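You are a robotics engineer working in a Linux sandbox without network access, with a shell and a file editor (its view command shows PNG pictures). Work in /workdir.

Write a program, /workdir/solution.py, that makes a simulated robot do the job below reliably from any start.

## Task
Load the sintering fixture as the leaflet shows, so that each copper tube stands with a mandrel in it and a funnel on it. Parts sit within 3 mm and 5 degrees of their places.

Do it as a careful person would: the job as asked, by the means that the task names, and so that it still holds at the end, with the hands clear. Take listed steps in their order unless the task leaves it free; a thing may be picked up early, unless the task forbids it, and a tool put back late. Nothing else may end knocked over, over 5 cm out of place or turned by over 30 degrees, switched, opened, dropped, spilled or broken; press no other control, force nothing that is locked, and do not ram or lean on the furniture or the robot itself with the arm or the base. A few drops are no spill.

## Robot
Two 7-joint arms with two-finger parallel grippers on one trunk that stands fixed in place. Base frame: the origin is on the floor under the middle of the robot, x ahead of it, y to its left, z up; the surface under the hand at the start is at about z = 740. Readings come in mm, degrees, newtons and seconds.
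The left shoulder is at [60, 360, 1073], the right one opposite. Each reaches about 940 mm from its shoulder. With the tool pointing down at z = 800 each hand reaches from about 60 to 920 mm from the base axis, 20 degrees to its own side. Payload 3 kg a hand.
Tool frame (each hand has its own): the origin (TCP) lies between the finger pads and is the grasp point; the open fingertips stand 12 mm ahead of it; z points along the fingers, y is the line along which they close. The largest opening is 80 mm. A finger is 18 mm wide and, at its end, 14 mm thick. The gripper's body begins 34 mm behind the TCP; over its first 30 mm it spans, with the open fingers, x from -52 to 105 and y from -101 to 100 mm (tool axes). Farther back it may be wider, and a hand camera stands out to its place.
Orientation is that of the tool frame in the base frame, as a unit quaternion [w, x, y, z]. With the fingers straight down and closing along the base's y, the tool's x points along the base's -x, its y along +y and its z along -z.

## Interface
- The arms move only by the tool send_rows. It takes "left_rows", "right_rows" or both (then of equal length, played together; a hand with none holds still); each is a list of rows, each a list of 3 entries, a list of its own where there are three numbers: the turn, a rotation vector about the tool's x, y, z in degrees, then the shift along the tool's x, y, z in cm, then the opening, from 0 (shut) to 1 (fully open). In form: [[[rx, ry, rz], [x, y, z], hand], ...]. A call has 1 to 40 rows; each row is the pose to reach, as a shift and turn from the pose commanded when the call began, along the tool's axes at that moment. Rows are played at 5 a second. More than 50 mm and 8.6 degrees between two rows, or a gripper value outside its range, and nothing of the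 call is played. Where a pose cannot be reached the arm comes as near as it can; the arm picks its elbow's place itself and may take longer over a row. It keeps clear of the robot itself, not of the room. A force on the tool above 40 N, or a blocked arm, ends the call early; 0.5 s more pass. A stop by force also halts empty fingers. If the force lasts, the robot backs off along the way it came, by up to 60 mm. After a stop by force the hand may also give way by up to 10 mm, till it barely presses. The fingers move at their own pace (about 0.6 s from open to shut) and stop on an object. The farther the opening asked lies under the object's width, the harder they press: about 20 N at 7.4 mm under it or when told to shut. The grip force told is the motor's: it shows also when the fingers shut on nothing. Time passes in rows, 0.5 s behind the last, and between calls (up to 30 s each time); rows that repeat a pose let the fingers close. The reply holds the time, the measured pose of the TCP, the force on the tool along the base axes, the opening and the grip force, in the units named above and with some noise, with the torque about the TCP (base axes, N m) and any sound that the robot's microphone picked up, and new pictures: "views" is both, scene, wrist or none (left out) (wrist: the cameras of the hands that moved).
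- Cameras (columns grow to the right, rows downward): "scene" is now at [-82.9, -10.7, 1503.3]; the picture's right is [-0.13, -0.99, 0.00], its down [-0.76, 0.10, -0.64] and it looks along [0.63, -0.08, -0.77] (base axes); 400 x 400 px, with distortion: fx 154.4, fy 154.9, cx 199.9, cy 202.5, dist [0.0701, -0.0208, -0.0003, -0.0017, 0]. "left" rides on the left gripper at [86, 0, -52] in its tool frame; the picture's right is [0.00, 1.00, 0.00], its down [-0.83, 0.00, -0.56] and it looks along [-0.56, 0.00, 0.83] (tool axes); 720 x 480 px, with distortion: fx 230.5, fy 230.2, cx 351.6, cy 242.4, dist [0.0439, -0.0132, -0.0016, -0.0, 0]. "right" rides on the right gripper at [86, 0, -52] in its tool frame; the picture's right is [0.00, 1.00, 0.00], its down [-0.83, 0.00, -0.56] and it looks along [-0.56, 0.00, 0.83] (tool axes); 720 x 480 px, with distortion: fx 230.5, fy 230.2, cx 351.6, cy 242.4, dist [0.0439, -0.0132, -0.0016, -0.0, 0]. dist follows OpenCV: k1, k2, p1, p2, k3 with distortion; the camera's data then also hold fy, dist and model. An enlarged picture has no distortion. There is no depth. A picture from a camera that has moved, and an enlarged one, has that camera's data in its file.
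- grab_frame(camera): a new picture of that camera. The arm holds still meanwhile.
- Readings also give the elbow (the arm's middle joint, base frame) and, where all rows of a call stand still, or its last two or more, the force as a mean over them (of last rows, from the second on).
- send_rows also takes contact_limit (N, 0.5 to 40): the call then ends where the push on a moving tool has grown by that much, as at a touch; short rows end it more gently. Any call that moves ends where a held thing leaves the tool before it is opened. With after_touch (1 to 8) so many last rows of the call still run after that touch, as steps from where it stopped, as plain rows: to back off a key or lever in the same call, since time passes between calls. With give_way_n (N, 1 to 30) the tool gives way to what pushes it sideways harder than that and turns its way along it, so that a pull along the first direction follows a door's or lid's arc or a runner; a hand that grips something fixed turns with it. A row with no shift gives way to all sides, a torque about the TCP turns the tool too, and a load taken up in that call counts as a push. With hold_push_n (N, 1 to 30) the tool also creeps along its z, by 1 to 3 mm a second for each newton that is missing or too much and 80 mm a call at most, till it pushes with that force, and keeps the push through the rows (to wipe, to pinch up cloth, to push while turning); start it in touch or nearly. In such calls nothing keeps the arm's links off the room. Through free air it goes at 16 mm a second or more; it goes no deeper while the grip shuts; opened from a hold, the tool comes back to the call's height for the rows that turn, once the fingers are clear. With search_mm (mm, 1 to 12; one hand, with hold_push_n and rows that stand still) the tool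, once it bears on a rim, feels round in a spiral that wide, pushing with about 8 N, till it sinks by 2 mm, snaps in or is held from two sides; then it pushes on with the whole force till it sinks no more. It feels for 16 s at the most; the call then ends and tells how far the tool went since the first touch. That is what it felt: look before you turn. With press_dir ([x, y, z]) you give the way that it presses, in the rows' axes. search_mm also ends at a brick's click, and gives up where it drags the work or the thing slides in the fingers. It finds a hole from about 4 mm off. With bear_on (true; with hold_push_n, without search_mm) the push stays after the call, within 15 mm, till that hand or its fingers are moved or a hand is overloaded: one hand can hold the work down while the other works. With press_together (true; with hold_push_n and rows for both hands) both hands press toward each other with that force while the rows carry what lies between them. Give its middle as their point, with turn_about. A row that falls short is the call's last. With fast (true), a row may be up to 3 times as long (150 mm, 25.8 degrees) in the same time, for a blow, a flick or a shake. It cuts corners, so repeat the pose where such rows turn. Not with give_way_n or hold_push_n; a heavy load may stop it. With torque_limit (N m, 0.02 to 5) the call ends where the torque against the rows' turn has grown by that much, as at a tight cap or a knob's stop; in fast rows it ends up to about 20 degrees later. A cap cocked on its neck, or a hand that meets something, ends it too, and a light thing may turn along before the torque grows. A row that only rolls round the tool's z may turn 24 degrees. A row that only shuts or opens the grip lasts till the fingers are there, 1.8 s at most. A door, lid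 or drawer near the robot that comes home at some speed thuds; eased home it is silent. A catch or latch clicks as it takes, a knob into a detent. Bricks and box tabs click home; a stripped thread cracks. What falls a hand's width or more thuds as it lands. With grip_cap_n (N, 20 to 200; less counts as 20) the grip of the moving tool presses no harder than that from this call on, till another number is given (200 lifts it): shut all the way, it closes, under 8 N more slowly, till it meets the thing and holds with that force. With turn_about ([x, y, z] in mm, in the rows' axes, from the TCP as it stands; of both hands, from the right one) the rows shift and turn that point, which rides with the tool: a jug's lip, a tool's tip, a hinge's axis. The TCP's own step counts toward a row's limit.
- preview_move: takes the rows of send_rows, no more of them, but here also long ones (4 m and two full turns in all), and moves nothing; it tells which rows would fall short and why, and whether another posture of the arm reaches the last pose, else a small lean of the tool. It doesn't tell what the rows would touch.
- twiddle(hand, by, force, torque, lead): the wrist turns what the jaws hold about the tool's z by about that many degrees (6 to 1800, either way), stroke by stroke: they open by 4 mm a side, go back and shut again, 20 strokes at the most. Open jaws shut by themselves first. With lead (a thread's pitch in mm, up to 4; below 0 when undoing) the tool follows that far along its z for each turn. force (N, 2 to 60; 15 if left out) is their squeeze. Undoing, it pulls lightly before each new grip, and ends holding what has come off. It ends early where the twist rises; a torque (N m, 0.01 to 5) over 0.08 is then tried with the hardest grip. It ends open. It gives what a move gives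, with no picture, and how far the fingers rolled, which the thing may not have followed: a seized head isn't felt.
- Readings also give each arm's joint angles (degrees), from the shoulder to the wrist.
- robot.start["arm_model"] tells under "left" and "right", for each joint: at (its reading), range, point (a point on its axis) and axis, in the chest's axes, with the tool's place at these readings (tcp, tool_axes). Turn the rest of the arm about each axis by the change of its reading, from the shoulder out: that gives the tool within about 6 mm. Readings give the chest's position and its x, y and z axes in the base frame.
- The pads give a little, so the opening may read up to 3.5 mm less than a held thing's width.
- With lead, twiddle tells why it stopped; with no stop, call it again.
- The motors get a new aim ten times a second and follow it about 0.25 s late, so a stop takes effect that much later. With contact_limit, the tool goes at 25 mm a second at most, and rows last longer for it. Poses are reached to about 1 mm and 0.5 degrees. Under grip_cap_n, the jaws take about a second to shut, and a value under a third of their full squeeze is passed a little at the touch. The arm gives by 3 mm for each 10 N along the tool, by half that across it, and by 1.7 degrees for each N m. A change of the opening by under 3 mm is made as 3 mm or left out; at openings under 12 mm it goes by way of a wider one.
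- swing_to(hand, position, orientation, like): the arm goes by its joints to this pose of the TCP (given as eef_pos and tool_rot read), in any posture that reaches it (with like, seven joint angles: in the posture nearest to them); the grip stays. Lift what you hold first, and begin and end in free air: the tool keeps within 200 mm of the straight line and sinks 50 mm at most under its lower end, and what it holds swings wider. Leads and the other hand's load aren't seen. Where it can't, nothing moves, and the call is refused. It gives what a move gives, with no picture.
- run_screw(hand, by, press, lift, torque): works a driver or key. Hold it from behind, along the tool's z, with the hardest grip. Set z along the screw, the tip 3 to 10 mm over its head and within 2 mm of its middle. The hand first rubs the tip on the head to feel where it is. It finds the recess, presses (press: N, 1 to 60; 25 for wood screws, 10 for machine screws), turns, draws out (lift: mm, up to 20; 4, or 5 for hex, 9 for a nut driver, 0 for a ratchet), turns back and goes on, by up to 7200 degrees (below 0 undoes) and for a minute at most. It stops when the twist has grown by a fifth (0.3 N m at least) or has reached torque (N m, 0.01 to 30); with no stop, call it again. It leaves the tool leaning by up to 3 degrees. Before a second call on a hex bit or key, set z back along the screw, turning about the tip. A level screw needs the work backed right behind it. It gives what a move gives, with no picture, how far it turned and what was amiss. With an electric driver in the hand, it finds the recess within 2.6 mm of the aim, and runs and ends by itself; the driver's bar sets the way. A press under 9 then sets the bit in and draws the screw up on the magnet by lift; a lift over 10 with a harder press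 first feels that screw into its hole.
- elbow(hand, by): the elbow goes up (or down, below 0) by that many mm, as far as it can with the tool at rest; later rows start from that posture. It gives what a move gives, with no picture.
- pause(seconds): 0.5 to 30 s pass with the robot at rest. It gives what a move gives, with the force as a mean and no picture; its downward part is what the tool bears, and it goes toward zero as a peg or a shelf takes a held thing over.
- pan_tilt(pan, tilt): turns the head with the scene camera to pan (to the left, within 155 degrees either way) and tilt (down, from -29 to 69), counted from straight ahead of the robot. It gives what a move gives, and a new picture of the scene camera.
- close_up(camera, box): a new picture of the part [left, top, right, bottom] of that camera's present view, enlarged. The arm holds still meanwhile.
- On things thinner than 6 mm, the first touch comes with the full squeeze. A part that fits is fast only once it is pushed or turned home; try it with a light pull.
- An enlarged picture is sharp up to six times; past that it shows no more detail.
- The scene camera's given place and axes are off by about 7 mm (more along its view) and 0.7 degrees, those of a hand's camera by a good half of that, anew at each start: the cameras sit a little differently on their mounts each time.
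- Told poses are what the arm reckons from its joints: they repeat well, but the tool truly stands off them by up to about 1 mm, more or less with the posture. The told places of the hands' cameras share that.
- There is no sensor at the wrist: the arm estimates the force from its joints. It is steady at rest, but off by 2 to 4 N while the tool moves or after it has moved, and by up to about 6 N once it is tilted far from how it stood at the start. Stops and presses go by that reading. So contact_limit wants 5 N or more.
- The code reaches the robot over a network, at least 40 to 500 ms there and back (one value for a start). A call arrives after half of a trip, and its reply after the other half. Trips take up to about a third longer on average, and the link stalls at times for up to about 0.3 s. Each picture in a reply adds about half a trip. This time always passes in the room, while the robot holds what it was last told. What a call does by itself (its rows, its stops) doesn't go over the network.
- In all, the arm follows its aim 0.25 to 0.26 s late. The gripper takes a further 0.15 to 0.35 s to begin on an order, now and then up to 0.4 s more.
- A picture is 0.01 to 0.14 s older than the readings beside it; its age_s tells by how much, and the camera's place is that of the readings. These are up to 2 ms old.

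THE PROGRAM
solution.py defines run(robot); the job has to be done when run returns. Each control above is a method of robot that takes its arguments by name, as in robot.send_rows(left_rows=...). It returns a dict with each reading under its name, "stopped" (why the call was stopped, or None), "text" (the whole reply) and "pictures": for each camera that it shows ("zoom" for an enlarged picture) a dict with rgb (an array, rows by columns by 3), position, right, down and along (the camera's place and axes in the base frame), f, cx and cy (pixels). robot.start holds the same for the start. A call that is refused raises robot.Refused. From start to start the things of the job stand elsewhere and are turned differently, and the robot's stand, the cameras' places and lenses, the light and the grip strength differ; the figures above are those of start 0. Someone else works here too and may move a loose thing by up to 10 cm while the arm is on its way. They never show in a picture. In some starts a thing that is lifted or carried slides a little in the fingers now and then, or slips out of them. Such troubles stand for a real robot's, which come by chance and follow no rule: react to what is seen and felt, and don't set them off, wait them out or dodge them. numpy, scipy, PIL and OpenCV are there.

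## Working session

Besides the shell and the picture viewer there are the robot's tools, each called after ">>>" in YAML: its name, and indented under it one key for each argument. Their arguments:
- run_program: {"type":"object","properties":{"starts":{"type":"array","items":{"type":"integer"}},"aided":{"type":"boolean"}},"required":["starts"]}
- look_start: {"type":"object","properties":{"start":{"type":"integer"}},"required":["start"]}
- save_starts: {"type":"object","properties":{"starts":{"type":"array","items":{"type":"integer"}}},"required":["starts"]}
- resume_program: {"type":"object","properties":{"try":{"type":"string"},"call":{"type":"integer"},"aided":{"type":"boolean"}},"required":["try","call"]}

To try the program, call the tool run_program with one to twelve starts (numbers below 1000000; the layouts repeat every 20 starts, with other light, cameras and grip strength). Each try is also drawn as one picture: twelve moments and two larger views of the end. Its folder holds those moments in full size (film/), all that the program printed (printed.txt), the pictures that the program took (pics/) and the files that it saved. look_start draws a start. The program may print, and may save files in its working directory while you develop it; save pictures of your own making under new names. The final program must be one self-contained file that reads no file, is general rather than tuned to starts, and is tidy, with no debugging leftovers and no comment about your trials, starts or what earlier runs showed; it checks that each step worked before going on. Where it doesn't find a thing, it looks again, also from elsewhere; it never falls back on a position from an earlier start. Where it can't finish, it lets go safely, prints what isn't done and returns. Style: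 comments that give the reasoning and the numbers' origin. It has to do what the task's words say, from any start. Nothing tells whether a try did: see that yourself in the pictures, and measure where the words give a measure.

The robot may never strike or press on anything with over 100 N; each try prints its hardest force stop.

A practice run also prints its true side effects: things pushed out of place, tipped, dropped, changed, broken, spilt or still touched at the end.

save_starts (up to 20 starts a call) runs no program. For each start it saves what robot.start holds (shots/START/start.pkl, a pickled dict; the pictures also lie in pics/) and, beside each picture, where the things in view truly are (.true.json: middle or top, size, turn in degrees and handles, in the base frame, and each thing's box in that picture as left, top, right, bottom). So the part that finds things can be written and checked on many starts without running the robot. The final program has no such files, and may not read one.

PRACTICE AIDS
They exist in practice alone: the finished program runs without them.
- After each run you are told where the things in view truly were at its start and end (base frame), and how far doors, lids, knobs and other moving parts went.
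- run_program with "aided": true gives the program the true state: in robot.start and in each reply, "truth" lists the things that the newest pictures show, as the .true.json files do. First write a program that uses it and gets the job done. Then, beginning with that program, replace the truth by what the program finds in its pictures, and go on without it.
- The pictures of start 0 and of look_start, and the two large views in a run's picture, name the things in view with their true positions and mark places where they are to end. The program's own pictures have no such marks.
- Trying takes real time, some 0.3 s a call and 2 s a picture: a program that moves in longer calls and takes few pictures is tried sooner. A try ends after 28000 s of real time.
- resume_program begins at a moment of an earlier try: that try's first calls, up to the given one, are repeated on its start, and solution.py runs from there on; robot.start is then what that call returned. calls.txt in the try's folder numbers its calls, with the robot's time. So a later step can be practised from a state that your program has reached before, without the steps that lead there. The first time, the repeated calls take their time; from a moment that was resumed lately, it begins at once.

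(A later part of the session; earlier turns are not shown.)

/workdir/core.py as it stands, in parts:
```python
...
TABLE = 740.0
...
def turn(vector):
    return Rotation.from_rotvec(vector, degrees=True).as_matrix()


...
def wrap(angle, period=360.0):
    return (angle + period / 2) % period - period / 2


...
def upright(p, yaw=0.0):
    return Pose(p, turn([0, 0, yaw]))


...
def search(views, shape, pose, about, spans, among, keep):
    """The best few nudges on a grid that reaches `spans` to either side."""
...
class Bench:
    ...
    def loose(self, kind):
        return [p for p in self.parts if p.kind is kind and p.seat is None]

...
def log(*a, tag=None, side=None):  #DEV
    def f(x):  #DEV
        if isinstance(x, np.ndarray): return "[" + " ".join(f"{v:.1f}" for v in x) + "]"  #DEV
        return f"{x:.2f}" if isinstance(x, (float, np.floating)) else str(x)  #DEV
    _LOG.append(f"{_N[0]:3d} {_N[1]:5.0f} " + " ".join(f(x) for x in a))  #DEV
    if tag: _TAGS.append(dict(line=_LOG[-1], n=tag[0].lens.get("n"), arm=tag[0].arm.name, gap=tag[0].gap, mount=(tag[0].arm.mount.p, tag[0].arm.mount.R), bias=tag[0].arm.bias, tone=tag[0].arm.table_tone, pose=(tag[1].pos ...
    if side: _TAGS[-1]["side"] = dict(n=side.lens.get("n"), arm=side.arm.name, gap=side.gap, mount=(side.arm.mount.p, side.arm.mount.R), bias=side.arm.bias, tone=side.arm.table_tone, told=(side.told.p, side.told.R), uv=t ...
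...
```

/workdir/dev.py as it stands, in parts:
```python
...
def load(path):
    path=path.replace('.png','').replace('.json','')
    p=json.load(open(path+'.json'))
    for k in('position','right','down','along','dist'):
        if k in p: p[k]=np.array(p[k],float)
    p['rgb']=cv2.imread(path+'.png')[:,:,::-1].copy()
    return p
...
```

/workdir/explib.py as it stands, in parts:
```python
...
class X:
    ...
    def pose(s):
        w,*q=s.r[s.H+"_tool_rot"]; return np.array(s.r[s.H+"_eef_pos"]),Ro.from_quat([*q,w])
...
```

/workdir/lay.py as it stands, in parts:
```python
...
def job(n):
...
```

```bash
cd /workdir && cat src/b_vision.py src/c_survey.py
```

```text
# ------------------------------------------------------------------ pictures

# The hand camera in the tool frame, as the robot's description gives it; its axes are
# the picture's right, its down and the line of sight.
MOUNT = Pose((86, 0, -52), Rotation.from_matrix(
    [[0, -0.8268, -0.5625], [1, 0, 0], [0, -0.5625, 0.8268]]).as_matrix())


def finger_boxes(gap):
    """Both fingers as boxes (low corner, high corner) in the tool frame: the 18 x 14 mm
    ends, and the shanks, which step outward in two stages."""
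    boxes = []
    for inner, outer, wide, back, front in ((0, 14, 9, -11, 12), (3, 20, 10, -21, -11), (7, 27, 11, -36, -21)):
        boxes.append(((-wide, gap / 2 + inner, back), (wide, gap / 2 + outer, front)))
        boxes.append(((-wide, -gap / 2 - outer, back), (wide, -gap / 2 - inner, front)))
    return np.array(boxes, float)


def told_camera(picture):
    axes = np.column_stack([picture[k] for k in ("right", "down", "along")])
    return Pose(picture["position"], Rotation.from_matrix(axes).as_matrix())


def pixels(lens, local):
    """Pixels of points given in the camera's frame (OpenCV's lens model)."""
    depth = np.maximum(local[..., 2], 1e-3)
    x, y = local[..., 0] / depth, local[..., 1] / depth
    if "dist" in lens:
        k1, k2, p1, p2, _ = lens["dist"]
        r2 = np.minimum(x * x + y * y, 3.5)  # the polynomial folds back outside the picture
        gain = 1 + k1 * r2 + k2 * r2 * r2
        x, y = (x * gain + 2 * p1 * x * y + p2 * (r2 + 2 * x * x),
                y * gain + 2 * p2 * x * y + p1 * (r2 + 2 * y * y))
    return np.stack([lens["f"] * x + lens["cx"], lens.get("fy", lens["f"]) * y + lens["cy"]], -1)


def tones(rgb):
    """Brightness, blue against red and green against both, on a log scale, so that
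    light and colour cast only shift them. The +12 keeps the grain in the darks down."""
    r, g, b = np.moveaxis(np.log(np.asarray(rgb, np.float32) + 12), -1, 0)
    return np.stack([(r + g + b) / 3, b - r, g - (r + b) / 2], -1)


def slopes(image, blur):
    smooth = cv2.GaussianBlur(image, (0, 0), blur)
    return [cv2.Sobel(smooth, cv2.CV_32F, dx, 1 - dx, ksize=3) / 8 for dx in (1, 0)]


def edge_field(du, dv, floor):
    """Edge direction as (cos, sin) of twice its normal's angle, times a strength that
    saturates at 1 above `floor`. Clutter averages to nothing against an outline, and a
    faint true edge counts almost as much as a bold false one."""
    uu, vv, uv = (du * du).sum(-1), (dv * dv).sum(-1), (du * dv).sum(-1)
    return np.stack([uu - vv, 2 * uv], -1) / (uu + vv + floor ** 2)[..., None]


def sample(image, uv):
    """The image's values between its pixels."""
    uv = np.clip(uv, 0, np.array(image.shape[1::-1]) - 1.001)
    u, v = np.moveaxis(uv.astype(int), -1, 0)
    a, b = (uv % 1)[..., :1], (uv % 1)[..., 1:]
    return ((1 - b) * ((1 - a) * image[v, u] + a * image[v, u + 1])
            + b * ((1 - a) * image[v + 1, u] + a * image[v + 1, u + 1]))


class View:
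    """One picture of a hand's camera, with where the tool stood for it."""

    FAINT = 0.008  # slope of a tone, per pixel, at which an edge stands out from the grain

    def __init__(self, picture, arm):
        self.lens, self.arm, self.gap = picture, arm, arm.gap
        self.told = told_camera(picture) @ MOUNT.inverse()
        toned = tones(picture["rgb"])
        du, dv = slopes(toned, 1.0)
        self.tones, self.du, self.dv, self.field = (
            image.astype(np.float16) for image in (toned, du, dv, edge_field(du, dv, self.FAINT)))

    def as_from(self, told):
        """This view as if the tool had stood there."""
        view = copy.copy(self)
        view.told = told
        return view

    @property
    def tool(self):
        return self.told.moved(self.arm.bias)

    @property
    def camera(self):
        return self.tool @ self.arm.mount

    def project(self, points):
        return pixels(self.lens, self.camera.into(points))

    def scale(self, point):
        """Pixels per mm at a point."""
        return self.lens["f"] / max(self.camera.into(point)[2], 30.0)

    def sees(self, points):
        """Which points are in the picture and not behind the gripper."""
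        local = self.camera.into(points)
        uv = pixels(self.lens, local)
        rows, columns = self.tones.shape[:2]
        seen = ((local[:, 2] > 20) & (uv > 3).all(1) & (uv < [columns - 4, rows - 4]).all(1)
                & (local[:, 1] < 0.82 * local[:, 2]))  # the gripper's body fills the lower margin
        low = np.flatnonzero(seen & (local[:, 1] > 0.2 * local[:, 2]))  # the fingers' part of the picture
        for box in finger_boxes(self.gap + 1):
            seen[low] &= ~pierced(box, self.arm.mount.p, self.tool.into(points[low]))
        return seen

    def shows(self, colour, points, among):
        """How much of a colour class there is at each of the points that is in sight."""
        points = points[self.sees(points) & ~among.hides(self.camera.p, points)]
        return colour(sample(self.tones, self.project(points)) - self.arm.table_tone)

    def room(self, known=()):
        """A mask of the pixels that show the room, but for the gripper and the known clouds."""
        rows, columns = self.tones.shape[:2]
        mask = np.zeros((rows, columns), np.float32)
        mask[4:min(rows - 4, int(self.lens["cy"] + 0.82 * self.lens["f"])), 4:-4] = 1
        fingers = [self.tool.out(grid(*(box + [[-2], [2]]).T)) for box in finger_boxes(self.gap)]
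        for cloud in (*fingers, *known):
            ahead = cloud[self.camera.into(cloud)[:, 2] > 10]
            if len(ahead) > 2:
                cv2.fillConvexPoly(mask, cv2.convexHull(self.project(ahead).astype(np.int32)), 0)
        return mask

    def redraw(self, image, points):
        """The image's values at a sheet of points (rows by columns by 3); 0 outside it."""
        uv = np.clip(self.project(points), -9, 9999).astype(np.float32)
        return cv2.remap(image, uv, None, cv2.INTER_LINEAR)


# ------------------------------------------------------------------ fitting a shape

class Trace:
    """The part of a shape's outline that one view should show, among other things."""

    def __init__(self, view, shape, pose, among):
        points, tangents, weights = shape.outline(pose.into(view.camera.p))
        world = pose.out(points)
        keep = view.sees(world) & ~among.hides(view.camera.p, world)
        self.whole = weights.sum()
        self.view, self.points, self.weights = view, points[keep], weights[keep]
        self.uv = view.project(world[keep])
        along = unit(view.project(pose.out(self.points + 0.1 * tangents[keep])) - self.uv)
        self.normals = np.c_[along[:, 1], -along[:, 0]]
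        self.doubled = np.c_[self.normals[:, 0] ** 2 - self.normals[:, 1] ** 2, 2 * self.normals.prod(1)]

    def snap(self, window):
        """Finds the edge next to each point, at most `window` pixels off, to a fraction
        of a pixel. `agree` (0 to 1) tells how clear it is and how well it runs along."""
        offsets = np.arange(-window, window + 0.1, 0.5)
        line = self.uv[:, None] + offsets[:, None] * self.normals[:, None]
        nu, nv = self.normals.T[..., None, None]
        slope = np.linalg.norm(sample(self.view.du, line) * nu + sample(self.view.dv, line) * nv, axis=-1)
        left, middle, right = slope[:, :-2], slope[:, 1:-1], slope[:, 2:]
        peaks = (middle >= left) & (middle > right)
        merit = peaks * np.sqrt(middle) * np.exp(-(offsets[1:-1] / window) ** 2)
        best = np.arange(len(slope)), merit.argmax(1)
        a, b, c = left[best], middle[best], right[best]
        self.offsets = offsets[1:-1][best[1]] + np.clip(0.25 * (a - c) / np.minimum(a - 2 * b + c, -1e-9), -0.3, 0.3)
        self.found = self.uv + self.offsets[:, None] * self.normals
        self.agree = peaks[best] * np.clip((sample(self.view.field, self.found) * self.doubled).sum(1), 0, 1)
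        return self

    def misfit(self, pose):
        return ((self.view.project(pose.out(self.points)) - self.found) * self.normals).sum(1)


class Fit:
    """A fitted pose. `support` is the share of the visible outline that lies on edges."""

    def __init__(self, pose, traces, penalty=0.0):
        self.pose, self.traces = pose, traces
        weights = np.concatenate([t.weights for t in traces])
        hits = np.concatenate([t.agree * np.exp(-(t.offsets / 1.5) ** 2) for t in traces])
        self.seen = weights.sum() / max(sum(t.whole for t in traces), 1)
        self.support = float(hits @ weights / weights.sum()) if weights.sum() > 8 else 0.0
        self.merit = self.support - penalty


def search(views, shape, pose, about, spans, among, keep):
    """The best few nudges on a grid that reaches `spans` to either side."""
    traces = [Trace(view, shape, pose, among) for view in views]
    traces = [t for t in traces if len(t.points)]
    if not traces or not any(spans):
        return [np.zeros(6)]
    # A grid step moves the outline by about `step` pixels; the edges are blurred to match.
    main = max(traces, key=lambda t: t.view.scale(pose.p))
    rates = np.array([np.percentile(np.linalg.norm(
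        main.view.project(pose.nudged(e, about).out(main.points)) - main.uv, axis=1), 90) for e in np.eye(6)])
    step = 2.5
    while np.prod(2 * np.ceil(np.array(spans) * rates / step) + 1) > 15000:
        step *= 1.15
    counts = np.ceil(np.array(spans) * rates / step).astype(int)
    nudges = grid(*[np.linspace(-s, s, 2 * n + 1) for s, n in zip(spans, counts)])
    turns = turn(nudges[:, 3:])
    score = np.zeros(len(nudges))
    for t in traces:
        field = cv2.GaussianBlur(t.view.field.astype(np.float32), (0, 0), 0.5 * step)
        field[[0, -1]], field[:, [0, -1]] = 0, 0
        some = slice(None, None, len(t.points) // 150 + 1)
        frame = t.view.camera.inverse() @ about
        local = about.into(pose.out(t.points[some]))
        wanted = t.doubled[some] * t.weights[some, None] * some.step
        for batch in np.array_split(np.arange(len(nudges)), len(nudges) // 1000 + 1):
            moved = frame.out(local @ turns[batch].transpose(0, 2, 1) + nudges[batch, None, :3])
            uv = np.clip(np.rint(pixels(t.view.lens, moved)), 0, np.array(field.shape[1::-1]) - 1).astype(int)
            score[batch] += np.einsum("npk,pk->n", field[uv[..., 1], uv[..., 0]], wanted)
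    best = []
    while len(best) < keep and score.max() > -np.inf:
        best.append(nudges[score.argmax()])
        score[(abs(nudges - best[-1]) * rates < 2.5 * step).all(1)] = -np.inf
    return best


def fit(views, shape, pose, spans, spread, about=None, among=ALONE, keep=4):
    """Fits a shape near `pose`. Its six freedoms are shifts along and turns about the
    axes of `about`; `spans` is how far to search in each, and `spread` the standard
    deviation expected of each (0 holds it still)."""
    about = about or pose
    spread = np.array(spread, float)
    free = np.flatnonzero(spread)
    fits = []
    for nudge in search(views, shape, pose, about, spans, among, keep):
        nudge = nudge.copy()
        for window in (7, 5, 3, 3):
            now = pose.nudged(nudge, about)
            traces = [Trace(view, shape, now, among).snap(window) for view in views]
            errors = np.concatenate([t.misfit(now) for t in traces])
            rates = np.array([np.concatenate([t.misfit(pose.nudged(nudge + 0.05 * e, about)) for t in traces])
                              for e in np.eye(6)[free]]).T
            rates = (rates - errors[:, None]) / 0.05
            # Neighbouring edge points err alike, so each is trusted to 1.5 pixels only.
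            trust = np.concatenate([t.agree * t.weights for t in traces]) / 1.5 ** 2
            change = np.zeros(len(free))
            for _ in range(5):
                w = trust / (1 + ((errors + rates @ change) / (0.25 * window)) ** 2)
                change = -np.linalg.solve(rates.T * w @ rates + np.diag(spread[free] ** -2.0),
                                          rates.T @ (w * errors) + nudge[free] / spread[free] ** 2)
            nudge[free] += change
        now = pose.nudged(nudge, about)
        fits.append(Fit(now, [Trace(view, shape, now, among).snap(3) for view in views],
                        0.004 * np.sum((nudge[free] / spread[free]) ** 2)))
    return max(fits, key=lambda f: f.merit)


def fit_resting(views, shape, pose, along, across, swing, among=ALONE):
    """Fits a thing that rests on the table. A round part on its side may dip an end a little."""
    pointing = course(shape, pose)
    if pointing is None:
        return fit(views, shape, pose, (along, across, 0, 0, 0, 0), (along, across, 0.3, 0, 0, 0), among=among)
    spans = along, across, 0, 0, 0, swing
    if isinstance(shape, Turned):
        about = upright(middle(shape, pose), pointing)
        return fit(views, shape, pose, spans, (along, across, 0.5, 0, 90 / shape.height, swing), about, among)
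    return fit(views, shape, pose, spans, (along, across, 0.3, 0, 0, swing), among=among)


def fit_seated(views, shape, pose, among):
    """Fits a part that should stand in a hole, where it has a little play."""
    return fit(views, shape, pose, (0,) * 6, (0.7, 0.7, 0.7, 1, 1, 0), among=among)


def fit_held(own, side, shape, grip, swing, among):
    """A held part's pose in the tool, and the fit. The hand's own views were taken a little
    apart, so what lies behind the part can't pass for its ends in both. Even so they hardly
    tell a slide from a swing; the other hand's view from the side does. The part may have
    swung on the pads, or slid till the fingertips hold its very end (34 mm, for a post); that
    has to fit clearly better."""
    tool = own[-1].tool
    views = [view.as_from(own[-1].told) for view in own] + [side]
    about = upright(tool.p, bearing(tool.R[:, 1]) - 90)
    firm = fit(views, shape, tool @ grip, (0,) * 6, (0.7, 0.6, 0.7, 0.3, 0.6, 0.3), about, among)
    slid = fit(views, shape, tool @ grip, (2, 0, 34, 0, swing, 0), (1.5, 1, 14, 0.3, swing / 2, 0.3), about, among, 6)
    found = slid if slid.merit > firm.merit + 0.03 else firm
    log("  hand", "SLID" if found is slid else "", about.into(firm.pose.p) - about.into((tool @ grip).p), firm.support, about.into(slid.pose.p) - about.into((tool @ grip).p), slid.support, np.array([Fit(found.pose, [t]).support * 100 for t in found.traces]), tag=(own[-1], found), side=side)  #DEV
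    return tool.inverse() @ found.pose, found


def calibrate(arm, views, base):
    """Corrects the camera's mount (told to some 4 mm and 0.4 degrees) from views of the
    clamped base under several turns of the tool; returns the base's pose."""
    traces = []
    for view in views:
        found = fit([view], BASE, base, (14, 14, 0, 0, 0, 2.5), (9, 9, 4, 0.7, 0.7, 2))
        if found.support > 0.5:
            traces += found.traces
    if len(traces) < 4:
        return None
    spread = np.array([4, 4, 4, 0.5, 0.5, 0.5, 20, 20, 1, 5])

    def apply(x):
        arm.mount = MOUNT.nudged(x[:6], MOUNT)
        return upright([*(base.p[:2] + x[6:8]), TABLE + x[8]], base.yaw + x[9])

    def residuals(x):
        pose = apply(x)
        errors = np.concatenate([t.misfit(pose) * np.sqrt(t.agree) for t in traces])
        return np.r_[np.arcsinh(errors / 0.4) * 0.4, x / spread]

    x = least_squares(residuals, np.zeros(10)).x
    for _ in range(2):
        traces = [Trace(t.view, BASE, apply(x), ALONE).snap(3) for t in traces]
        x = least_squares(residuals, x).x
    return apply(x)


# ------------------------------------------------------------------ finding things on the table

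# Colour classes, from 0 to 1, of tones relative to the table's.

def ramp(value, low, high):
    return np.clip((value - low) / (high - low), 0, 1)


def black(tone):
    return ramp(tone[..., 0], -0.25, -0.6)


def steel(tone):
    return ramp(tone[..., 1], 0.02, 0.11) * ramp(tone[..., 1], 0.6, 0.4) * ramp(tone[..., 0], -0.8, -0.5)


def blue(tone):
    return ramp(tone[..., 1], 0.4, 0.7)


def copper(tone):
    return ramp(tone[..., 1], -0.25, -0.5)


def colourless(tone):
    return 1 - copper(tone) - blue(tone)


def table_tone(view):
    """The table fills most of the picture under the camera, so its tone is the median."""
    points = grid(np.arange(480, 760, 8.0), view.camera.p[1] * 0.5 + np.arange(-240, 240, 8.0), [TABLE])
    return np.median(sample(view.tones, view.project(points[view.sees(points)])), axis=0)


class Plan:
    """The table as seen from straight above, redrawn from wide views at a chosen height.
    What lies at that height falls on the same cells in all views; the rest smears."""

    CELL = 2.0

    def __init__(self, views, low=(230, -620), high=(1050, 570), known=()):
        """It spans from `low` to `high`, and leaves the known clouds out."""
        self.views, self.masks = views, [view.room(known) for view in views]
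        self.xs, self.ys = (np.arange(a, b, self.CELL) for a, b in zip(low, high))
        self.shape = len(self.xs), len(self.ys)

    def mean(self, z, feature):
        """A feature of the redrawn tones, averaged over the views; near ones count most."""
        points = grid(self.xs, self.ys, [z]).reshape(*self.shape, 3)
        total, weights = 0, 0.02
        for view, mask in zip(self.views, self.masks):
            layer = view.redraw(np.dstack([view.tones - view.arm.table_tone, mask]).astype(np.float32), points)
            seen = cv2.erode(layer[..., 3], np.ones((5, 5)))
            weight = (seen * (400 / np.linalg.norm(points - view.camera.p, axis=-1)) ** 3)[..., None]
            total, weights = total + feature(layer[..., :3]) * weight, weights + weight
        return (total / weights).astype(np.float32)

    def peaks(self, score, count, apart):
        """The highest cells, as (row, column), at least `apart` mm from each other."""
        score, cells = score.copy(), []
        for _ in range(count):
            cells.append(np.unravel_index(score.argmax(), score.shape))
            cv2.circle(score, (int(cells[-1][1]), int(cells[-1][0])), int(apart / self.CELL), -9, -1)
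        return cells

    def place(self, cell):
        return np.array([self.xs[cell[0]], self.ys[cell[1]], TABLE])

    def rectangles(self, size, colour, count):
        """Likely poses of a box's top face: edges all round it, and the right colour inside
        it but not beside it."""
        plain = colour(np.zeros(3))
        cosine, sine, tint = cv2.split(self.mean(
            TABLE + size[2], lambda image: np.dstack([edge_field(*slopes(image, 0.7), 0.02), colour(image) - plain])))
        a, b = size[0] / 2, size[1] / 2
        reach = int((np.hypot(a, b) + 14) / self.CELL)
        offsets = grid(*[np.arange(-reach, reach + 1) * self.CELL] * 2)
        best, yaws = np.full(self.shape, -9, np.float32), np.zeros(self.shape)

        def correlate(image, kernel):
            kernel = kernel.reshape(2 * reach + 1, -1).astype(np.float32)
            return cv2.filter2D(image, -1, kernel, borderType=cv2.BORDER_CONSTANT)

        for yaw in np.arange(0, 180, 180 / round(a / 2)):
            u, v = abs(offsets @ turn([0, 0, yaw])[:2, :2]).T
            sides = np.exp(-((v - b) / 2.5) ** 2) * (u < a)
            ends = np.exp(-((u - a) / 2.5) ** 2) * (v < b)
            edges = 0.6 * sides / sides.sum() - 0.4 * ends / ends.sum()
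            inside = (u < a - 2) & (v < b - 2)
            beside = (u < a + 12) & (v < b + 12) & ((u > a + 3) | (v > b + 3))
            score = (correlate(cosine, edges * np.cos(np.radians(2 * yaw)))
                     - correlate(sine, edges * np.sin(np.radians(2 * yaw)))
                     + 0.5 * correlate(tint, inside / inside.sum() - beside / beside.sum()))
            yaws[score > best] = yaw
            best = np.maximum(best, score)
        return [upright(self.place(cell), yaws[cell]) for cell in self.peaks(best, count, max(b, a / 4))]

    def blobs(self, heights, colour, count):
        """Places over which the colour shows at all of these heights."""
        score = np.mean([self.mean(TABLE + z, lambda image: colour(image)[..., None]) for z in heights], axis=0)
        score = cv2.GaussianBlur(score, (0, 0), 2.5)
        return [self.place(cell) for cell in self.peaks(score, count, 30) if score[cell] > 0.55]


def best_views(views, pose, count=4):
    """The views that show a place largest."""
    around = pose.out(grid([-30, 30], [-20, 20], [20]))
    return sorted(views, key=lambda v: (-v.sees(around).sum(), -v.scale(pose.p)))[:count]


def find_leaflet(views, base):
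    """The leaflet's print agrees between the views only when they are redrawn on its own
    plane, so leaning planes behind the base are tried in turn."""
    us, vs = np.arange(-480, 480, 5.0), np.arange(15, 285, 5.0)
    sheet = LEAFLET.points(grid(us, vs)).reshape(len(us), len(vs), 3)
    prints = []
    for view in views:
        fine, coarse = (cv2.GaussianBlur(view.tones[..., 0].astype(np.float32), (0, 0), blur) for blur in (1.5, 6))
        prints.append(np.tanh((fine - coarse) / 0.15) * view.room())
    guesses = []
    for yaw, behind in grid(np.arange(-122, -57, 4.0), np.arange(40, 330, 8.0)):
        plane = upright(base.p + [behind, 0, 0], yaw)
        layers = np.array([view.redraw(image, plane.out(sheet)) for view, image in zip(views, prints)])
        agreement = np.convolve((layers.sum(0) ** 2 - (layers ** 2).sum(0)).sum(1), np.ones(80), "same")
        guesses.append((agreement.max(), upright(plane.out([us[agreement.argmax()], 0, 0]), yaw)))
    return fit_resting(views, LEAFLET, max(guesses, key=lambda g: g[0])[1], 150, 12, 3)
```

```bash
cd /workdir && cat src/d_arm.py src/z_dev.py; cat build.sh; cat t32.py; cat lay.py; cat t31.py
```

```text
# ------------------------------------------------------------------ the arms

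class GiveUp(Exception):
    """The job can't go on."""


class FellShort(GiveUp):
    """A joint has come to its end on the way to a pose."""


class Stance(Pose):
    """A tool pose with the fingers closing level. At yaw 0 and pitch 0 they point down
    and the camera is on the robot's side; pitch leans the gripper over to the camera's
    side. Yaw isn't wrapped, so that moves turn the wrist the way its range allows."""

    def __init__(self, p, yaw, pitch=0.0):
        super().__init__(p, turn([0, 0, yaw]) @ turn([0, 180 - pitch, 0]))
        self.heading, self.pitch = float(yaw), float(pitch)

    def at(self, p):
        return Stance(p, self.heading, self.pitch)

    def moved(self, shift):
        return self.at(self.p + shift)

    def level(self, z):
        return self.at([*self.p[:2], z])

    def towards(self, other, share):
        return Stance(self.p + share * (other.p - self.p), self.heading + share * (other.heading - self.heading),
                      self.pitch + share * (other.pitch - self.pitch))


class Arm:
    """One arm with its gripper and camera. Its world is that of its camera's told places,
    which agree with each other best; the TCP's readings lie a mm or two off them."""

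    def __init__(self, robot, name):
        self.robot, self.name = robot, name
        self.side = 1 if name == "left" else -1
        self.shoulder = np.array([60.0, 360.0 * self.side, 1073.0])
        self.mount, self.bias, self.table_tone = MOUNT, np.zeros(3), np.zeros(3)
        self.part = None  # what it holds
        self.failed = []  # stances in which a pick or a placing came to nothing
        self.lens = robot.start["pictures"][name]
        self.aim = told_camera(self.lens) @ MOUNT.inverse()  # the commanded pose
        self.offset = self.aim.p - robot.start[name + "_eef_pos"]
        self.first_posture = list(robot.start[name + "_joint angles"])
        self.note(robot.start)
        self.opening = min(self.gap, 80.0)
        # At rest it is clear of the other arm's work, with its camera on the fixture.
        self.rest = Stance([340, 500 * self.side, 1090], -55 * self.side, 30)
        self.ready = Stance([610, 320 * self.side, 1070], 0)
        yaw = self.unwrapped(bearing(self.aim.R[:, 1]) - 90, self.aim.p)
        self.stance = Stance(self.aim.p, yaw, np.degrees(np.arctan2(-self.aim.R[2, 0], -self.aim.R[2, 2])))

    def note(self, reply):
        w, *xyz = reply[self.name + "_tool_rot"]
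        self.tool = Pose(reply[self.name + "_eef_pos"] + self.offset, Rotation.from_quat([*xyz, w]).as_matrix())
        self.force = np.array(reply[self.name + "_wrist_force"])
        self.gap, self.squeeze = reply[self.name + "_finger_gap"], reply[self.name + "_finger_force"]
        self.wound = abs(reply[self.name + "_joint angles"][0]) > 90  # its shoulder has turned over
        if "crash" in str(reply.get("heard")):
            raise GiveUp("something was heard to break")

    def unwrapped(self, yaw, p):
        """The last joint's range (-209 to 119) is lopsided by 45 degrees about the
        direction in which the arm reaches."""
        middle = bearing(p - self.shoulder) - 45 * self.side
        return middle + wrap(yaw - middle)

    def posture(self, stance):
        """With the elbow up: how far the wrist is from the shoulder, and the angles of its
        three joints. By the arm model the upper arm is 327 mm long and the forearm 393, its
        roll axis dips 12 degrees, and the wrist lies 207 mm up the tool's axis and 88 aside."""
        fingers, forearm = stance.R[:, 2], unit(stance.p - self.shoulder)
        for _ in range(4):
            aside = unit(forearm - (forearm @ fingers) * fingers)
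            reach = stance.p - 207 * fingers - 88 * aside - self.shoulder
            span, hinge = length(reach), unit(np.cross(UP, reach))
            dip = np.degrees(np.arccos(min((span ** 2 + 393 ** 2 - 327 ** 2) / (2 * 393 * span), 1))) + 12
            forearm = turn(dip * hinge) @ unit(reach)
        bend = np.cross(forearm, fingers)
        roll = stance.heading - bearing(reach)
        roll += wrap(bearing(aside @ stance.R * [-1, -1, 0]) - roll)
        return span, bearing([bend @ hinge, fingers @ hinge]), bearing([forearm @ fingers, length(bend)]), roll

    def strain(self, stance):
        """Under 0 where the pose is comfortably in reach, over 1 where it isn't reached.
        A straight wrist is avoided: passing through it, the arm winds itself up."""
        span, twist, bend, roll = self.posture(stance)
        return max((span - 660) / 45, (260 - span) / 60, (abs(twist) - 70) / 40, (35 - bend) / 25,
                   (abs(roll + 45 * self.side) - 125) / 27)

    def play(self, poses, **options):
        rows = [[turn_of(self.aim.R.T @ pose.R).tolist(), (self.aim.into(pose.p) / 10).tolist(), self.opening / 80]
                for pose in poses]
        reply = self.robot.send_rows(**{self.name + "_rows": rows}, **options)
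        self.note(reply)
        if reply["stopped"] and "contact" not in str(options): log("STOP", self.name, self.tool.p, reply["stopped"][:150])  #DEV
        self.said = reply["text"]  #DEV
        return reply["stopped"]

    def go(self, *stances, pace=45.0, touch=None):
        """Moves through the stances on straight lines, `pace` mm a row, and tells whether
        it arrived. With `touch` it goes gently and stops at that force.

        Each call lands with a fresh error of about 0.4 mm and 0.2 degrees, so rows are
        reckoned from the commanded pose; chasing the reading would add two such errors."""
        path, last = [], self.stance.at(self.aim.p)
        askew = turn_of(last.R.T @ self.aim.R)
        for stance in stances:
            angle = np.hypot(stance.heading - last.heading, stance.pitch - last.pitch) + length(askew)
            count = int(np.ceil(max(length(stance.p - last.p) / pace, angle / 8.0, 1e-6)))
            for share in np.arange(1, count + 1) / count:
                step = last.towards(stance, share)
                path.append((step, step @ Pose(R=turn((1 - share) * askew))))
            last, askew = stance, np.zeros(3)
        path.append(path[-1])  # a row at rest, so that a picture taken next is sharp and true
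        for first in range(0, len(path), 40):
            leg = path[first:first + 40]
            if self.play([pose for _, pose in leg], **({"contact_limit": touch} if touch else {})):
                # The command is now the measured pose; after a touch it stays on the line.
                self.stance, last = min([(self.stance, self.aim)] + leg, key=lambda row: row[1].apart(self.tool))
                along, shift = unit(leg[-1][1].p - self.aim.p), self.tool.p - last.p
                self.aim = Pose(last.p + (along * (shift @ along) if touch else shift), self.tool.R)
                self.stance = self.stance.at(self.aim.p)
                return False
            self.stance, self.aim = leg[-1]
        # The reckoned command is drawn to the readings: slowly within their scatter, at
        # once beyond it.
        error, twist = self.tool.p - self.aim.p, turn_of(self.aim.R.T @ self.tool.R)
        self.aim = Pose(self.aim.p + error * (0.2 + 0.8 * ramp(length(error), 1, 3)),
                        self.aim.R @ turn(twist * (0.15 + 0.85 * ramp(length(twist), 0.4, 1.2))))
        if length(error) > 4: log("DRIFT", self.name, error, twist)  #DEV
        if length(error) > 12 or length(twist) > 5:
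            raise FellShort("an arm can't reach a pose")
        return True

    def swing(self, stance):
        """Rises, and goes by its joints to a stance, in the posture that it had at the start.
        That undoes a wound-up joint, and passes the upright upper arm, where a straight
        move may turn the shoulder over."""
        self.play([self.aim.moved(rise * UP) for rise in spaced(0, max(self.ready.p[2] - self.aim.p[2], 1), 25)])
        x, y, z, w = Rotation.from_matrix(stance.R).as_quat()
        self.note(self.robot.swing_to(hand=self.name, position=(stance.p - self.offset).tolist(),
                                      orientation=[w, x, y, z], like=self.first_posture))
        self.stance, self.aim = stance, self.tool
        log("  swing", self.name, self.tool.p - stance.p)  #DEV

    def grip(self, opening):
        self.opening = float(np.clip(opening, 0, 80))
        self.play([self.aim] * 2)
        return self.gap

    def holds(self):
        """Whether the fingers press on something; a post that slides is caught by its pin."""
        return self.gap > 3 and self.squeeze > 5

    def look(self, points=None, most=4.0):
        """A picture: the whole frame, or enlarged (`most` times at most) round the points."""
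        if points is None:
            picture = self.robot.grab_frame(camera=self.name)["pictures"][self.name]
        else:
            frame = np.array(self.lens["rgb"].shape[1::-1], float)
            uv = np.clip(pixels(self.lens, (self.tool @ self.mount).into(points)), 0, frame)
            size = frame * min(1, max(1 / most, *(1.15 * np.ptp(uv, axis=0) / frame)))
            corner = np.clip((uv.min(0) + uv.max(0) - size) / 2, 0, frame - size)
            box = [int(v) for v in (*corner, *(corner + size))]
            picture = self.robot.close_up(camera=self.name, box=box)["pictures"]["zoom"]
        view = View(picture, self)
        self.shift_world(0.3 * (view.tool.p - self.tool.p))
        return view

    def shift_world(self, by):
        self.offset, self.aim, self.tool = self.offset + by, self.aim.moved(by), self.tool.moved(by)


import pickle, os, traceback  #DEV
_LOG, _TAGS, _N = [], [], [0, 0.0]  #DEV
def log(*a, tag=None, side=None):  #DEV
    def f(x):  #DEV
        if isinstance(x, np.ndarray): return "[" + " ".join(f"{v:.1f}" for v in x) + "]"  #DEV
        return f"{x:.2f}" if isinstance(x, (float, np.floating)) else str(x)  #DEV
    _LOG.append(f"{_N[0]:3d} {_N[1]:5.0f} " + " ".join(f(x) for x in a))  #DEV
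    if tag: _TAGS.append(dict(line=_LOG[-1], n=tag[0].lens.get("n"), arm=tag[0].arm.name, gap=tag[0].gap, mount=(tag[0].arm.mount.p, tag[0].arm.mount.R), bias=tag[0].arm.bias, tone=tag[0].arm.table_tone, pose=(tag[1].pose.p, tag[1].pose.R), uv=np.vstack([t.uv for t in tag[1].traces])))  #DEV
    if side: _TAGS[-1]["side"] = dict(n=side.lens.get("n"), arm=side.arm.name, gap=side.gap, mount=(side.arm.mount.p, side.arm.mount.R), bias=side.arm.bias, tone=side.arm.table_tone, told=(side.told.p, side.told.R), uv=tag[1].traces[-1].uv); _TAGS[-1]["uv"] = tag[1].traces[1].uv  #DEV
class _Rec:  #DEV
    def __init__(s, r): s.r, s.start, s.Refused, s.calls = r, r.start, r.Refused, []  #DEV
    def __getattr__(s, name):  #DEV
        def call(**k):  #DEV
            rep = getattr(s.r, name)(**k); _N[0] += 1; _N[1] = rep.get("clock", _N[1])  #DEV
            for p in (rep.get("pictures") or {}).values(): p["n"] = _N[0]  #DEV
            s.calls.append((name, k, {**rep, "pictures": {c: {a: b for a, b in p.items() if a != "rgb"} for c, p in (rep.get("pictures") or {}).items()}}))  #DEV
            return rep  #DEV
        return call  #DEV
_run = run  #DEV
def run(robot):  #DEV
    rec = _Rec(robot)  #DEV
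    try: _run(rec)  #DEV
    except Exception: print(traceback.format_exc()[-900:])  #DEV
    open("log.txt", "w").write("\n".join(_LOG) + "\n"); pickle.dump((rec.start, rec.calls, _TAGS), open("rec.pkl", "wb"))  #DEV
MODE = "MODE_NONE"  #DEV
_RNG = np.random.default_rng()  #DEV
def inject_grip(arm, part):  #DEV
    if "SLIDE" not in MODE or "PIN" in MODE and part.kind is not POSTS: return lambda g: g  #DEV
    most = {POSTS: 13, BARS: 5, TUBES: 20, MANDRELS: 21, FUNNELS: 10}[part.kind]  #DEV
    up, swing = _RNG.uniform(20, 28) if "PIN" in MODE and part.kind is POSTS else _RNG.uniform(0.15, 1) * most, _RNG.choice([0, 0, 1]) * _RNG.uniform(-6, 6)  #DEV
    before = arm.stance  #DEV
    after = Stance(before.p + up * UP, before.heading, before.pitch + swing); arm.go(after, pace=8)  #DEV
    def off(g):  #DEV
        arm.gap = 18 if "PIN" in MODE else arm.gap; log("  inject", up, swing, g.p, turn_of(g.R)); return squared(before.inverse() @ after @ g)  #DEV
    return off  #DEV
_DROPPED = set()  #DEV
def inject_drop(job, arm, part, goal):  #DEV
    if "DROP" not in MODE or part.kind.name[0] not in MODE or (part.kind in _DROPPED and not (part.kind is FUNNELS and part.pose.tilt < 20 and len(job.empty_seats(FUNNELS)) == 1 and 1 not in _DROPPED and not _DROPPED.add(1))) or (part.kind is FUNNELS and goal.p[2] < 800) or (part.kind.stand and _RNG.random() < 0.4 and job.waiting(part.kind)): return  #DEV
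    _DROPPED.add(part.kind); s = arm.stance; cloud = job.cloud()  #DEV
    if not part.kind.stand:  #DEV
        with contextlib.suppress(FellShort): arm.go(Stance(s.p + 10 * UP, s.heading + _RNG.uniform(-10, 10), s.pitch + _RNG.choice([-1, 1]) * (_RNG.uniform(20, 45) if part.kind is FUNNELS else 8)))  #DEV
    elif "EDGE" in MODE: arm.go(Stance(s.p + 6 * circle(12)[_RNG.integers(12)], s.heading, s.pitch + _RNG.uniform(-6, 6)))  #DEV
    else:  #DEV
        for _ in range(300):  #DEV
            p = s.p + np.r_[_RNG.normal(0, 120, 2), 0]; p[2] = TABLE + part.kind.hold * 0.85 + 12  #DEV
            t = Stance(p, arm.unwrapped(_RNG.uniform(-180, 180), p), _RNG.choice([-32, 32])); c = middle(part.shape, t @ part.grip)  #DEV
            if effort(arm, t, 50, cloud, 100) < 4 and job.vacant(c - [80, 0, 0]) and not len(near(cloud, c, 75)): break  #DEV
        job.travel(arm, t)  #DEV
    log("DROP", part.kind.name, arm.tool.p, arm.tool.p - s.p); arm.grip(part.kind.width + 12); raise Slipped  #DEV
_survey = Job.survey  #DEV
def _inv(job, fallen=True):  #DEV
    _survey(job, fallen); L = [p for p in job.loose(FUNNELS) if lies(p.pose)]  #DEV
    if "INV" not in MODE or not L or 2 in _DROPPED: return  #DEV
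    part = L[0]; cloud = job.cloud(part); opts = []  #DEV
    for arm in job.arms:  #DEV
        for w in grips(arm, part, 24):  #DEV
            g = squared(w.stance.inverse() @ part.pose); c = effort(arm, w.stance, 48, cloud, 75)  #DEV
            for spot in job.free_spots(part, 55)[:4]:  #DEV
                for h in range(0, 360, 45):  #DEV
                    t = Stance(spot.p, arm.unwrapped(h, spot.p), -50); t = t.moved((TABLE + 1 - (t @ g).out(FUNNEL.skin)[:, 2].min()) * UP)  #DEV
                    if (t @ g).tilt > 140: opts.append((c + effort(arm, t, 48, cloud, 75), w, t))  #DEV
    c, w, t = min(opts, key=lambda o: o[0]); log("DROP invert", c)  #DEV
    if c < np.inf and job.pick(w):  #DEV
        _DROPPED.add(2); job.travel(w.arm, t.moved(50 * UP)); w.arm.go(t, pace=3, touch=7); job.release(w.arm, 48, 930); job.lost_at = t.p; _survey(job)  #DEV
Job.survey = _inv  #DEV
#!/bin/sh
cd /workdir; cat src/[a-z]_*.py > core.py
if [ "$1" = final ]; then grep -v '#DEV$' core.py | sed -e :a -e '/^\n*$/{$d;N;ba' -e '}' > solution.py; else sed "s/MODE_NONE/$1/" core.py > solution.py; fi
python -c "import ast;ast.parse(open('/workdir/solution.py').read())"
import lay,core,time,sys,collections
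from core import *
from multiprocessing import Pool
from scipy.spatial import cKDTree
def gap(j,p):
    c=j.cloud(p); c=c[c[:,2]<TABLE+52]; c=c[c[:,0]<j.base.pose.p[0]+234]
    return cKDTree(c[:,:2]).query(p.skin[:,:2])[0].min()
def one(n):
    rng=np.random.default_rng(n); out=[]
    j=lay.job(n); p=j.loose(BARS)[0]; g0=gap(j,p)
    while len(out)<N:
        j=lay.job(n); p=j.loose(BARS)[0]; b=j.base.pose.p
        p.pose=upright(b+[rng.uniform(-220,170),rng.uniform(-330,330),0],rng.choice([rng.normal(90,8),rng.uniform(0,180)]))
        g=gap(j,p)
        if not LO<g<HI or p.skin[:,0].max()>b[0]+225 or p.skin[:,0].min()<b[0]-260: continue
        if j.leaflet.pose.into(p.skin)[:,1].max()>0 and abs(j.leaflet.pose.into(p.pose.p)[0])<260: continue
        grown=[j.seat_pose(POSTS,x).out(POST.skin) for x in POSTS.xs]
        d=best_way(j.arms,p,j.seat_pose(BARS,0),np.vstack([j.cloud(p),*grown])).cost
        s=j.shifting(p)[0].cost if d>3 else np.nan
        if d==np.inf and s==np.inf:
            j=lay.stage(j,BARS); d=best_way(j.arms,p,j.seat_pose(BARS,0),j.cloud(p)).cost; s=j.shifting(p)[0].cost
        out.append([n,*(p.pose.p-b)[:2],p.pose.yaw,g,d,s])
    return g0,out
if __name__=='__main__':
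    LO,HI,N=map(int,sys.argv[1:4])
    with Pool(4) as P: R=P.map(one,range(20))
    np.set_printoptions(suppress=True,precision=1,linewidth=160)
    print(np.round([r[0] for r in R])); A=np.array([o for r in R for o in r[1]])
    bad=(A[:,5]==np.inf)&(A[:,6]==np.inf); print(len(A),'direct',(A[:,5]<np.inf).sum(),'only shift',((A[:,5]==np.inf)&~bad).sum(),'none',bad.sum()); print(A[bad][:30,:5])
"""A Job filled from a layout's truth."""
import json,glob,replay,core
from core import *
BC={0:(610,-50),1:(710,50),2:(660,-150),3:(660,-50),4:(660,0),5:(710,-100),6:(660,-50),7:(710,50),8:(610,-100),9:(710,-50),10:(560,50),11:(660,0),12:(710,0),13:(710,-50),14:(610,-50),15:(760,-50),16:(660,50),17:(710,0),18:(710,-50),19:(710,0)}
def job(n):
    j=Job(replay.Robot('019_start31',0)); T={}
    for f in glob.glob(f'/workdir/shots/{n}/pics/*.true.json'):
        for t in json.load(open(f))['things']: T[t['name'],*t['centre']]=t
    j.base.pose=upright([*BC[n],TABLE],90); S={'post stand':POSTS,'tube stand':TUBES,'mandrel stand':MANDRELS}
    for t in T.values():
        P=upright([*t['centre'][:2],TABLE],t['yaw'])
        if t['name'] in S: k=S[t['name']]; j.stands[k].pose=P; j.parts+=[Part(k,P@h,h) for h in k.holes]
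        if t['name']=='guide bar': j.parts.append(Part(BARS,P))
        if 'funnel' in t['name']: j.parts.append(Part(FUNNELS,P))
        if 'leaflet' in t['name']:
            y=-90+wrap(t['yaw']+90,90); j.leaflet.pose=upright(P.p-turn([0,0,y])[:,1]*70,y)
    return j
def stage(j,kind):
    for k in KIT[:KIT.index(kind)]:
        j.parts=[p for p in j.parts if p.kind is not k]+[Part(k,j.seat_pose(k,x),seat=x) for x in k.xs]
    return j
import lay,core,time
from core import *
for n in range(20):
    j=lay.job(n); p=j.loose(BARS)[0]; g=j.seat_pose(BARS,0)
    grown=[j.seat_pose(POSTS,x).out(POST.skin) for x in POSTS.xs]
    later=best_way(j.arms,p,g,np.vstack([j.cloud(p),*grown])).cost; sh=''
    if later>3 and length(p.pose.p-j.base.pose.p)<230:
        w,goal=j.shifting(p); sh=f"shift {w.cost:.1f} {w.stance and w.stance.pitch} {'YES' if w.cost<later-1 else 'no'}"
    j=lay.stage(j,BARS); t=time.time(); w=best_way(j.arms,p,g,j.cloud(p)); t=time.time()-t
    c,s=best_placing(w.arm,p,squared(w.stance.inverse()@p.pose),g,j.cloud(p),w.stance.heading)
    print(n,f"later {later:.1f} cost {w.cost:.1f} {w.arm.name} pitch {w.stance.pitch} at {p.pose.into(w.stance.p).round()} strain {w.arm.strain(w.stance):.2f} {w.arm.strain(s):.2f} room {clearance(w.stance,w.opening,j.cloud(p)):.0f} t {t:.1f}",sh)
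```

```bash
cd /workdir && cp -r src src_v2b && cat ed.py && python - <<'E'
import lay
from core import *
for n in range(20):
    j=lay.job(n); p=j.loose(BARS)[0]; b=j.base.pose.p
    print(n,(p.pose.p-b)[:2].round(),round(p.pose.yaw), j.leaflet.pose and ((j.leaflet.pose.p-b)[:2].round(),round(j.leaflet.pose.yaw)))
E
grep -h leaflet runs/0[78]*/log.txt | head -40
```

```text
def sub(f,a,b):
    f='/workdir/src/'+f; s=open(f).read(); assert s.count(a)==1,(f,a,s.count(a)); open(f,'w').write(s.replace(a,b))
def between(f,a,b,new):
    f='/workdir/src/'+f; s=open(f).read(); assert s.count(a)==1,(f,a,s.count(a)); i=s.index(a); j=s.index(b,i); open(f,'w').write(s[:i]+new+s[j:])
0 [-164.   71.] -93 (array([140.,  40.]), -108)
1 [-160.  -90.] -142 None
2 [-130. -111.] 94 None
3 [97. 51.] 90 None
4 [-205.    0.] 89 None
5 [-151.  -52.] -126 None
6 [-162.   26.] 36 (array([197.,  86.]), -77)
7 [-134.   -7.] -124 None
8 [-180.  -12.] 97 None
9 [-115.   94.] -78 None
10 [ -60. -257.] -103 (array([172., 105.]), -109)
11 [-168.   77.] 93 (array([217.,  65.]), -100)
12 [-161. -220.] 89 (array([146., -11.]), -91)
13 [-139.   63.] -146 None
14 [-141.    2.] 130 (array([177., -44.]), -94)
15 [-134.   20.] 53 None
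16 [-153.  109.] -141 None
17 [-136.   41.] -116 (array([180.,  64.]), -83)
18 [-168.  167.] -37 None
19 [-206. -223.] -96 None
 46    80 leaflet [828.9 -10.0 740.0] -91.29 0.67
 46    70 leaflet [726.9 -3.9 740.0] -107.65 0.61
 46    83 leaflet [841.0 -165.9 740.0] -84.41 0.61
 46    74 leaflet [818.1 75.0 740.0] -88.06 0.64
 46    62 leaflet [844.5 5.5 740.0] -102.82 0.71
 46    69 leaflet [830.4 30.1 740.0] -77.18 0.66
```

```bash
cd /workdir && python - <<'E'
import glob,re,collections,json,numpy as np
D=collections.defaultdict(list)
for f in sorted(glob.glob('runs/*/log.txt')):
    s=int(f.split('start')[1].split('/')[0].split('_')[0]) if 'start' in f else None
    m=re.search(r'leaflet \[(\S+) (\S+) 740.0\] (\S+) (\S+)',open(f).read())
    if m and float(m[4])>0.4: D[s%20].append([float(m[i]) for i in (1,2,3)])
out={}
for n in sorted(D):
    A=np.array(D[n]); out[n]=np.median(A,0).tolist(); print(n,len(A),np.median(A,0).round(1),np.ptp(A,axis=0).round(1))
json.dump(out,open('leaflets.json','w'))
E
python - <<'E'
import json,glob
for n in (0,6,10,11,12,14,17):
  for f in glob.glob(f'/workdir/shots/{n}/pics/*.true.json'):
    for t in json.load(open(f))['things']:
        if 'leaflet' in t['name']: print(n,t); break
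    else: continue
    break
E
```

```text
0 3 [ 726.9   -3.9 -107.6] [0.6 1.5 0.8]
1 6 [889.2 156.2 -96. ] [2.6 2.5 0.9]
2 5 [ 839.3 -167.7  -84.3] [2.2 3.6 1.4]
3 4 [820.6  74.6 -87.3] [4.8 0.9 1.1]
4 4 [ 845.     5.4 -102.9] [2.5 0.3 0.3]
5 3 [888.4  31.9 -99.2] [1.8 2.9 0.5]
6 4 [829.8  28.8 -77.4] [2.3 2.9 1.3]
7 3 [844.5 151.4 -86.9] [1.7 1.5 0.2]
8 4 [803.8 -91.9 -92.2] [2.3 3.6 0.3]
9 5 [877.2 -76.1 -96.7] [2.4 2.2 0.7]
11 3 [851.6  68.6 -99.8] [2.1 1.2 0.6]
12 3 [828.4 -10.  -91.3] [0.7 2.4 0.5]
13 3 [866.5 -90.2 -90.6] [0.4 2.5 0.8]
14 1 [760.  -91.7 -94.8] [0. 0. 0.]
15 1 [834.  -21.5 -89.1] [0. 0. 0.]
16 4 [834.8 126.1 -94.1] [2.5 1.2 0.4]
17 2 [864.4  60.8 -83.3] [1.9 2.6 0.6]
18 4 [873.8  31.2 -97.8] [1.2 1.  0.4]
19 3 [904.9  60.2 -96.2] [1.6 1.7 0.2]
0 {'name': 'sintering leaflet', 'centre': [817.0, -32.0, 873.0], 'size': [420.0, 193.0, 265.0], 'yaw': -108.0, 'tilt': 0, 'foot_top_z': [740.0, 1005.0], 'box': [154, 132, 220, 186]}
6 {'name': 'sintering leaflet', 'centre': [925.0, 52.0, 873.0], 'size': [420.0, 193.0, 265.0], 'yaw': -77.0, 'tilt': 0, 'foot_top_z': [740.0, 1005.0], 'box': [153, 133, 212, 187]}
10 {'name': 'sintering leaflet', 'centre': [798.0, 132.0, 873.0], 'size': [420.0, 193.0, 265.0], 'yaw': -109.0, 'tilt': 0, 'foot_top_z': [740.0, 1005.0], 'box': [152, 123, 228, 194]}
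11 {'name': 'sintering leaflet', 'centre': [946.0, 53.0, 873.0], 'size': [420.0, 193.0, 265.0], 'yaw': -100.0, 'tilt': 0, 'foot_top_z': [740.0, 1005.0], 'box': [139, 142, 202, 190]}
12 {'name': 'sintering leaflet', 'centre': [926.0, -12.0, 873.0], 'size': [420.0, 193.0, 265.0], 'yaw': -91.0, 'tilt': 0, 'foot_top_z': [740.0, 1005.0], 'box': [145, 106, 213, 160]}
14 {'name': 'sintering leaflet', 'centre': [857.0, -99.0, 873.0], 'size': [420.0, 193.0, 265.0], 'yaw': -94.0, 'tilt': 0, 'foot_top_z': [740.0, 1005.0], 'box': [155, 98, 239, 161]}
17 {'name': 'sintering leaflet', 'centre': [959.0, 73.0, 873.0], 'size': [420.0, 193.0, 265.0], 'yaw': -83.0, 'tilt': 0, 'foot_top_z': [740.0, 1005.0], 'box': [143, 139, 207, 189]}
```

```bash
cd /workdir && python - <<'E'
s=open('lay.py').read()
s=s.replace("""            y=-90+wrap(t['yaw']+90,90); j.leaflet.pose=upright(P.p-turn([0,0,y])[:,1]*70,y)
""","""            y=-90+wrap(t['yaw']+90,90); j.leaflet.pose=upright(P.p-turn([0,0,y])[:,1]*97,y)
    L=json.load(open('/workdir/leaflets.json')).get(str(n))
    if L: j.leaflet.pose=upright([*L[:2],TABLE],L[2])
""")
open('lay.py','w').write(s)
s=open('t32.py').read().replace('Pool(4)','Pool(2)'); open('t32.py','w').write(s)
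E
sh build.sh; time python t31.py; time python t32.py 38 70 10
```

```text
0 later 2.3 cost 2.3 right pitch 0.0 at [-24.   0.  14.] strain 0.50 -0.15 room 38 t 0.5 
1 later 1.3 cost 1.3 left pitch 0.0 at [-24.   0.  13.] strain 0.13 -0.49 room 31 t 0.4 
2 later 4.3 cost 4.3 left pitch 0.0 at [31.  0. 13.] strain 0.32 0.46 room 12 t 0.6 shift 8.2 -12.0 no
3 later 7.2 cost 7.2 right pitch 0.0 at [-31.   8.  14.] strain 0.56 -0.23 room 3 t 2.0 shift 16.5 12.0 no
4 later 2.5 cost 2.5 left pitch 0.0 at [-24.   0.  14.] strain 0.54 -0.50 room 20 t 0.4 
5 later 2.3 cost 2.3 right pitch 0.0 at [-24.  -0.  13.] strain 0.49 -0.49 room 23 t 0.5 
6 later 1.9 cost 1.9 right pitch 0.0 at [24. -0. 13.] strain 0.43 -0.36 room 30 t 0.5 
7 later 1.6 cost 1.6 left pitch 0.0 at [-24.  -0.  14.] strain 0.28 -0.49 room 20 t 0.4 
8 later 1.1 cost 1.1 left pitch 0.0 at [-24.   0.  13.] strain 0.22 -0.31 room 48 t 0.2 
9 later 1.4 cost 1.4 right pitch 0.0 at [-24.   0.  14.] strain -0.10 -0.36 room 7 t 0.6 
10 later 0.8 cost 0.8 left pitch 0.0 at [24.  0. 14.] strain -0.11 0.03 room 16 t 0.2 
11 later 1.0 cost 1.0 right pitch 0.0 at [24.  0. 14.] strain 0.17 -0.50 room 43 t 0.4 
12 later 2.9 cost 2.9 left pitch 0.0 at [24. 18. 14.] strain -0.21 -0.34 room 6 t 0.3 
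13 later 0.7 cost 0.7 right pitch 0.0 at [-24.   0.  14.] strain 0.03 -0.36 room 23 t 0.5 
14 later 1.4 cost 1.4 left pitch 0.0 at [-24.   0.  14.] strain 0.31 -0.44 room 20 t 0.7 
15 later 3.2 cost 3.2 right pitch 0.0 at [24.  0. 14.] strain -0.08 0.64 room 20 t 0.9 shift 1.2 0.0 YES
16 later 0.4 cost 0.4 right pitch 0.0 at [-24.  -0.  14.] strain -0.27 -0.14 room 30 t 0.6 
17 later 1.2 cost 1.2 right pitch 0.0 at [-24.  -0.  14.] strain -0.06 0.18 room 20 t 0.4 
18 later 0.8 cost 0.8 right pitch 0.0 at [24. -0. 14.] strain -0.11 -0.49 room 33 t 0.5 
19 later 1.1 cost 1.1 left pitch 0.0 at [-24.  -0.  14.] strain -0.31 -0.34 room 8 t 0.2 
[46. 27. 56. 41. 36. 37. 27. 23. 45. 38. 15. 45. 50.  3. 22. 18. 49. 35. 34. 64.]
200 direct 189 only shift 2 none 9
[[   0.   167.4 -305.   103.8   62.9]
 [   4.   147.3  302.7   90.2   57.6]
 [   5.   147.7 -288.9   86.6   53.6]
 [   5.    85.6  289.4   59.9   42.7]
 [  17.   158.  -329.    87.8   61.6]
 [  19.   129.8   56.5   86.4   38.3]
 [  19.   149.5 -325.3   86.    57.6]
 [  19.   107.    -1.9   94.8   39.2]
 [  19.   105.3   13.3   95.    41.8]]
real	0m29.639s
user	0m24.696s
sys	0m3.922s

real	1m59.424s
user	3m22.214s
sys	0m15.465s
```

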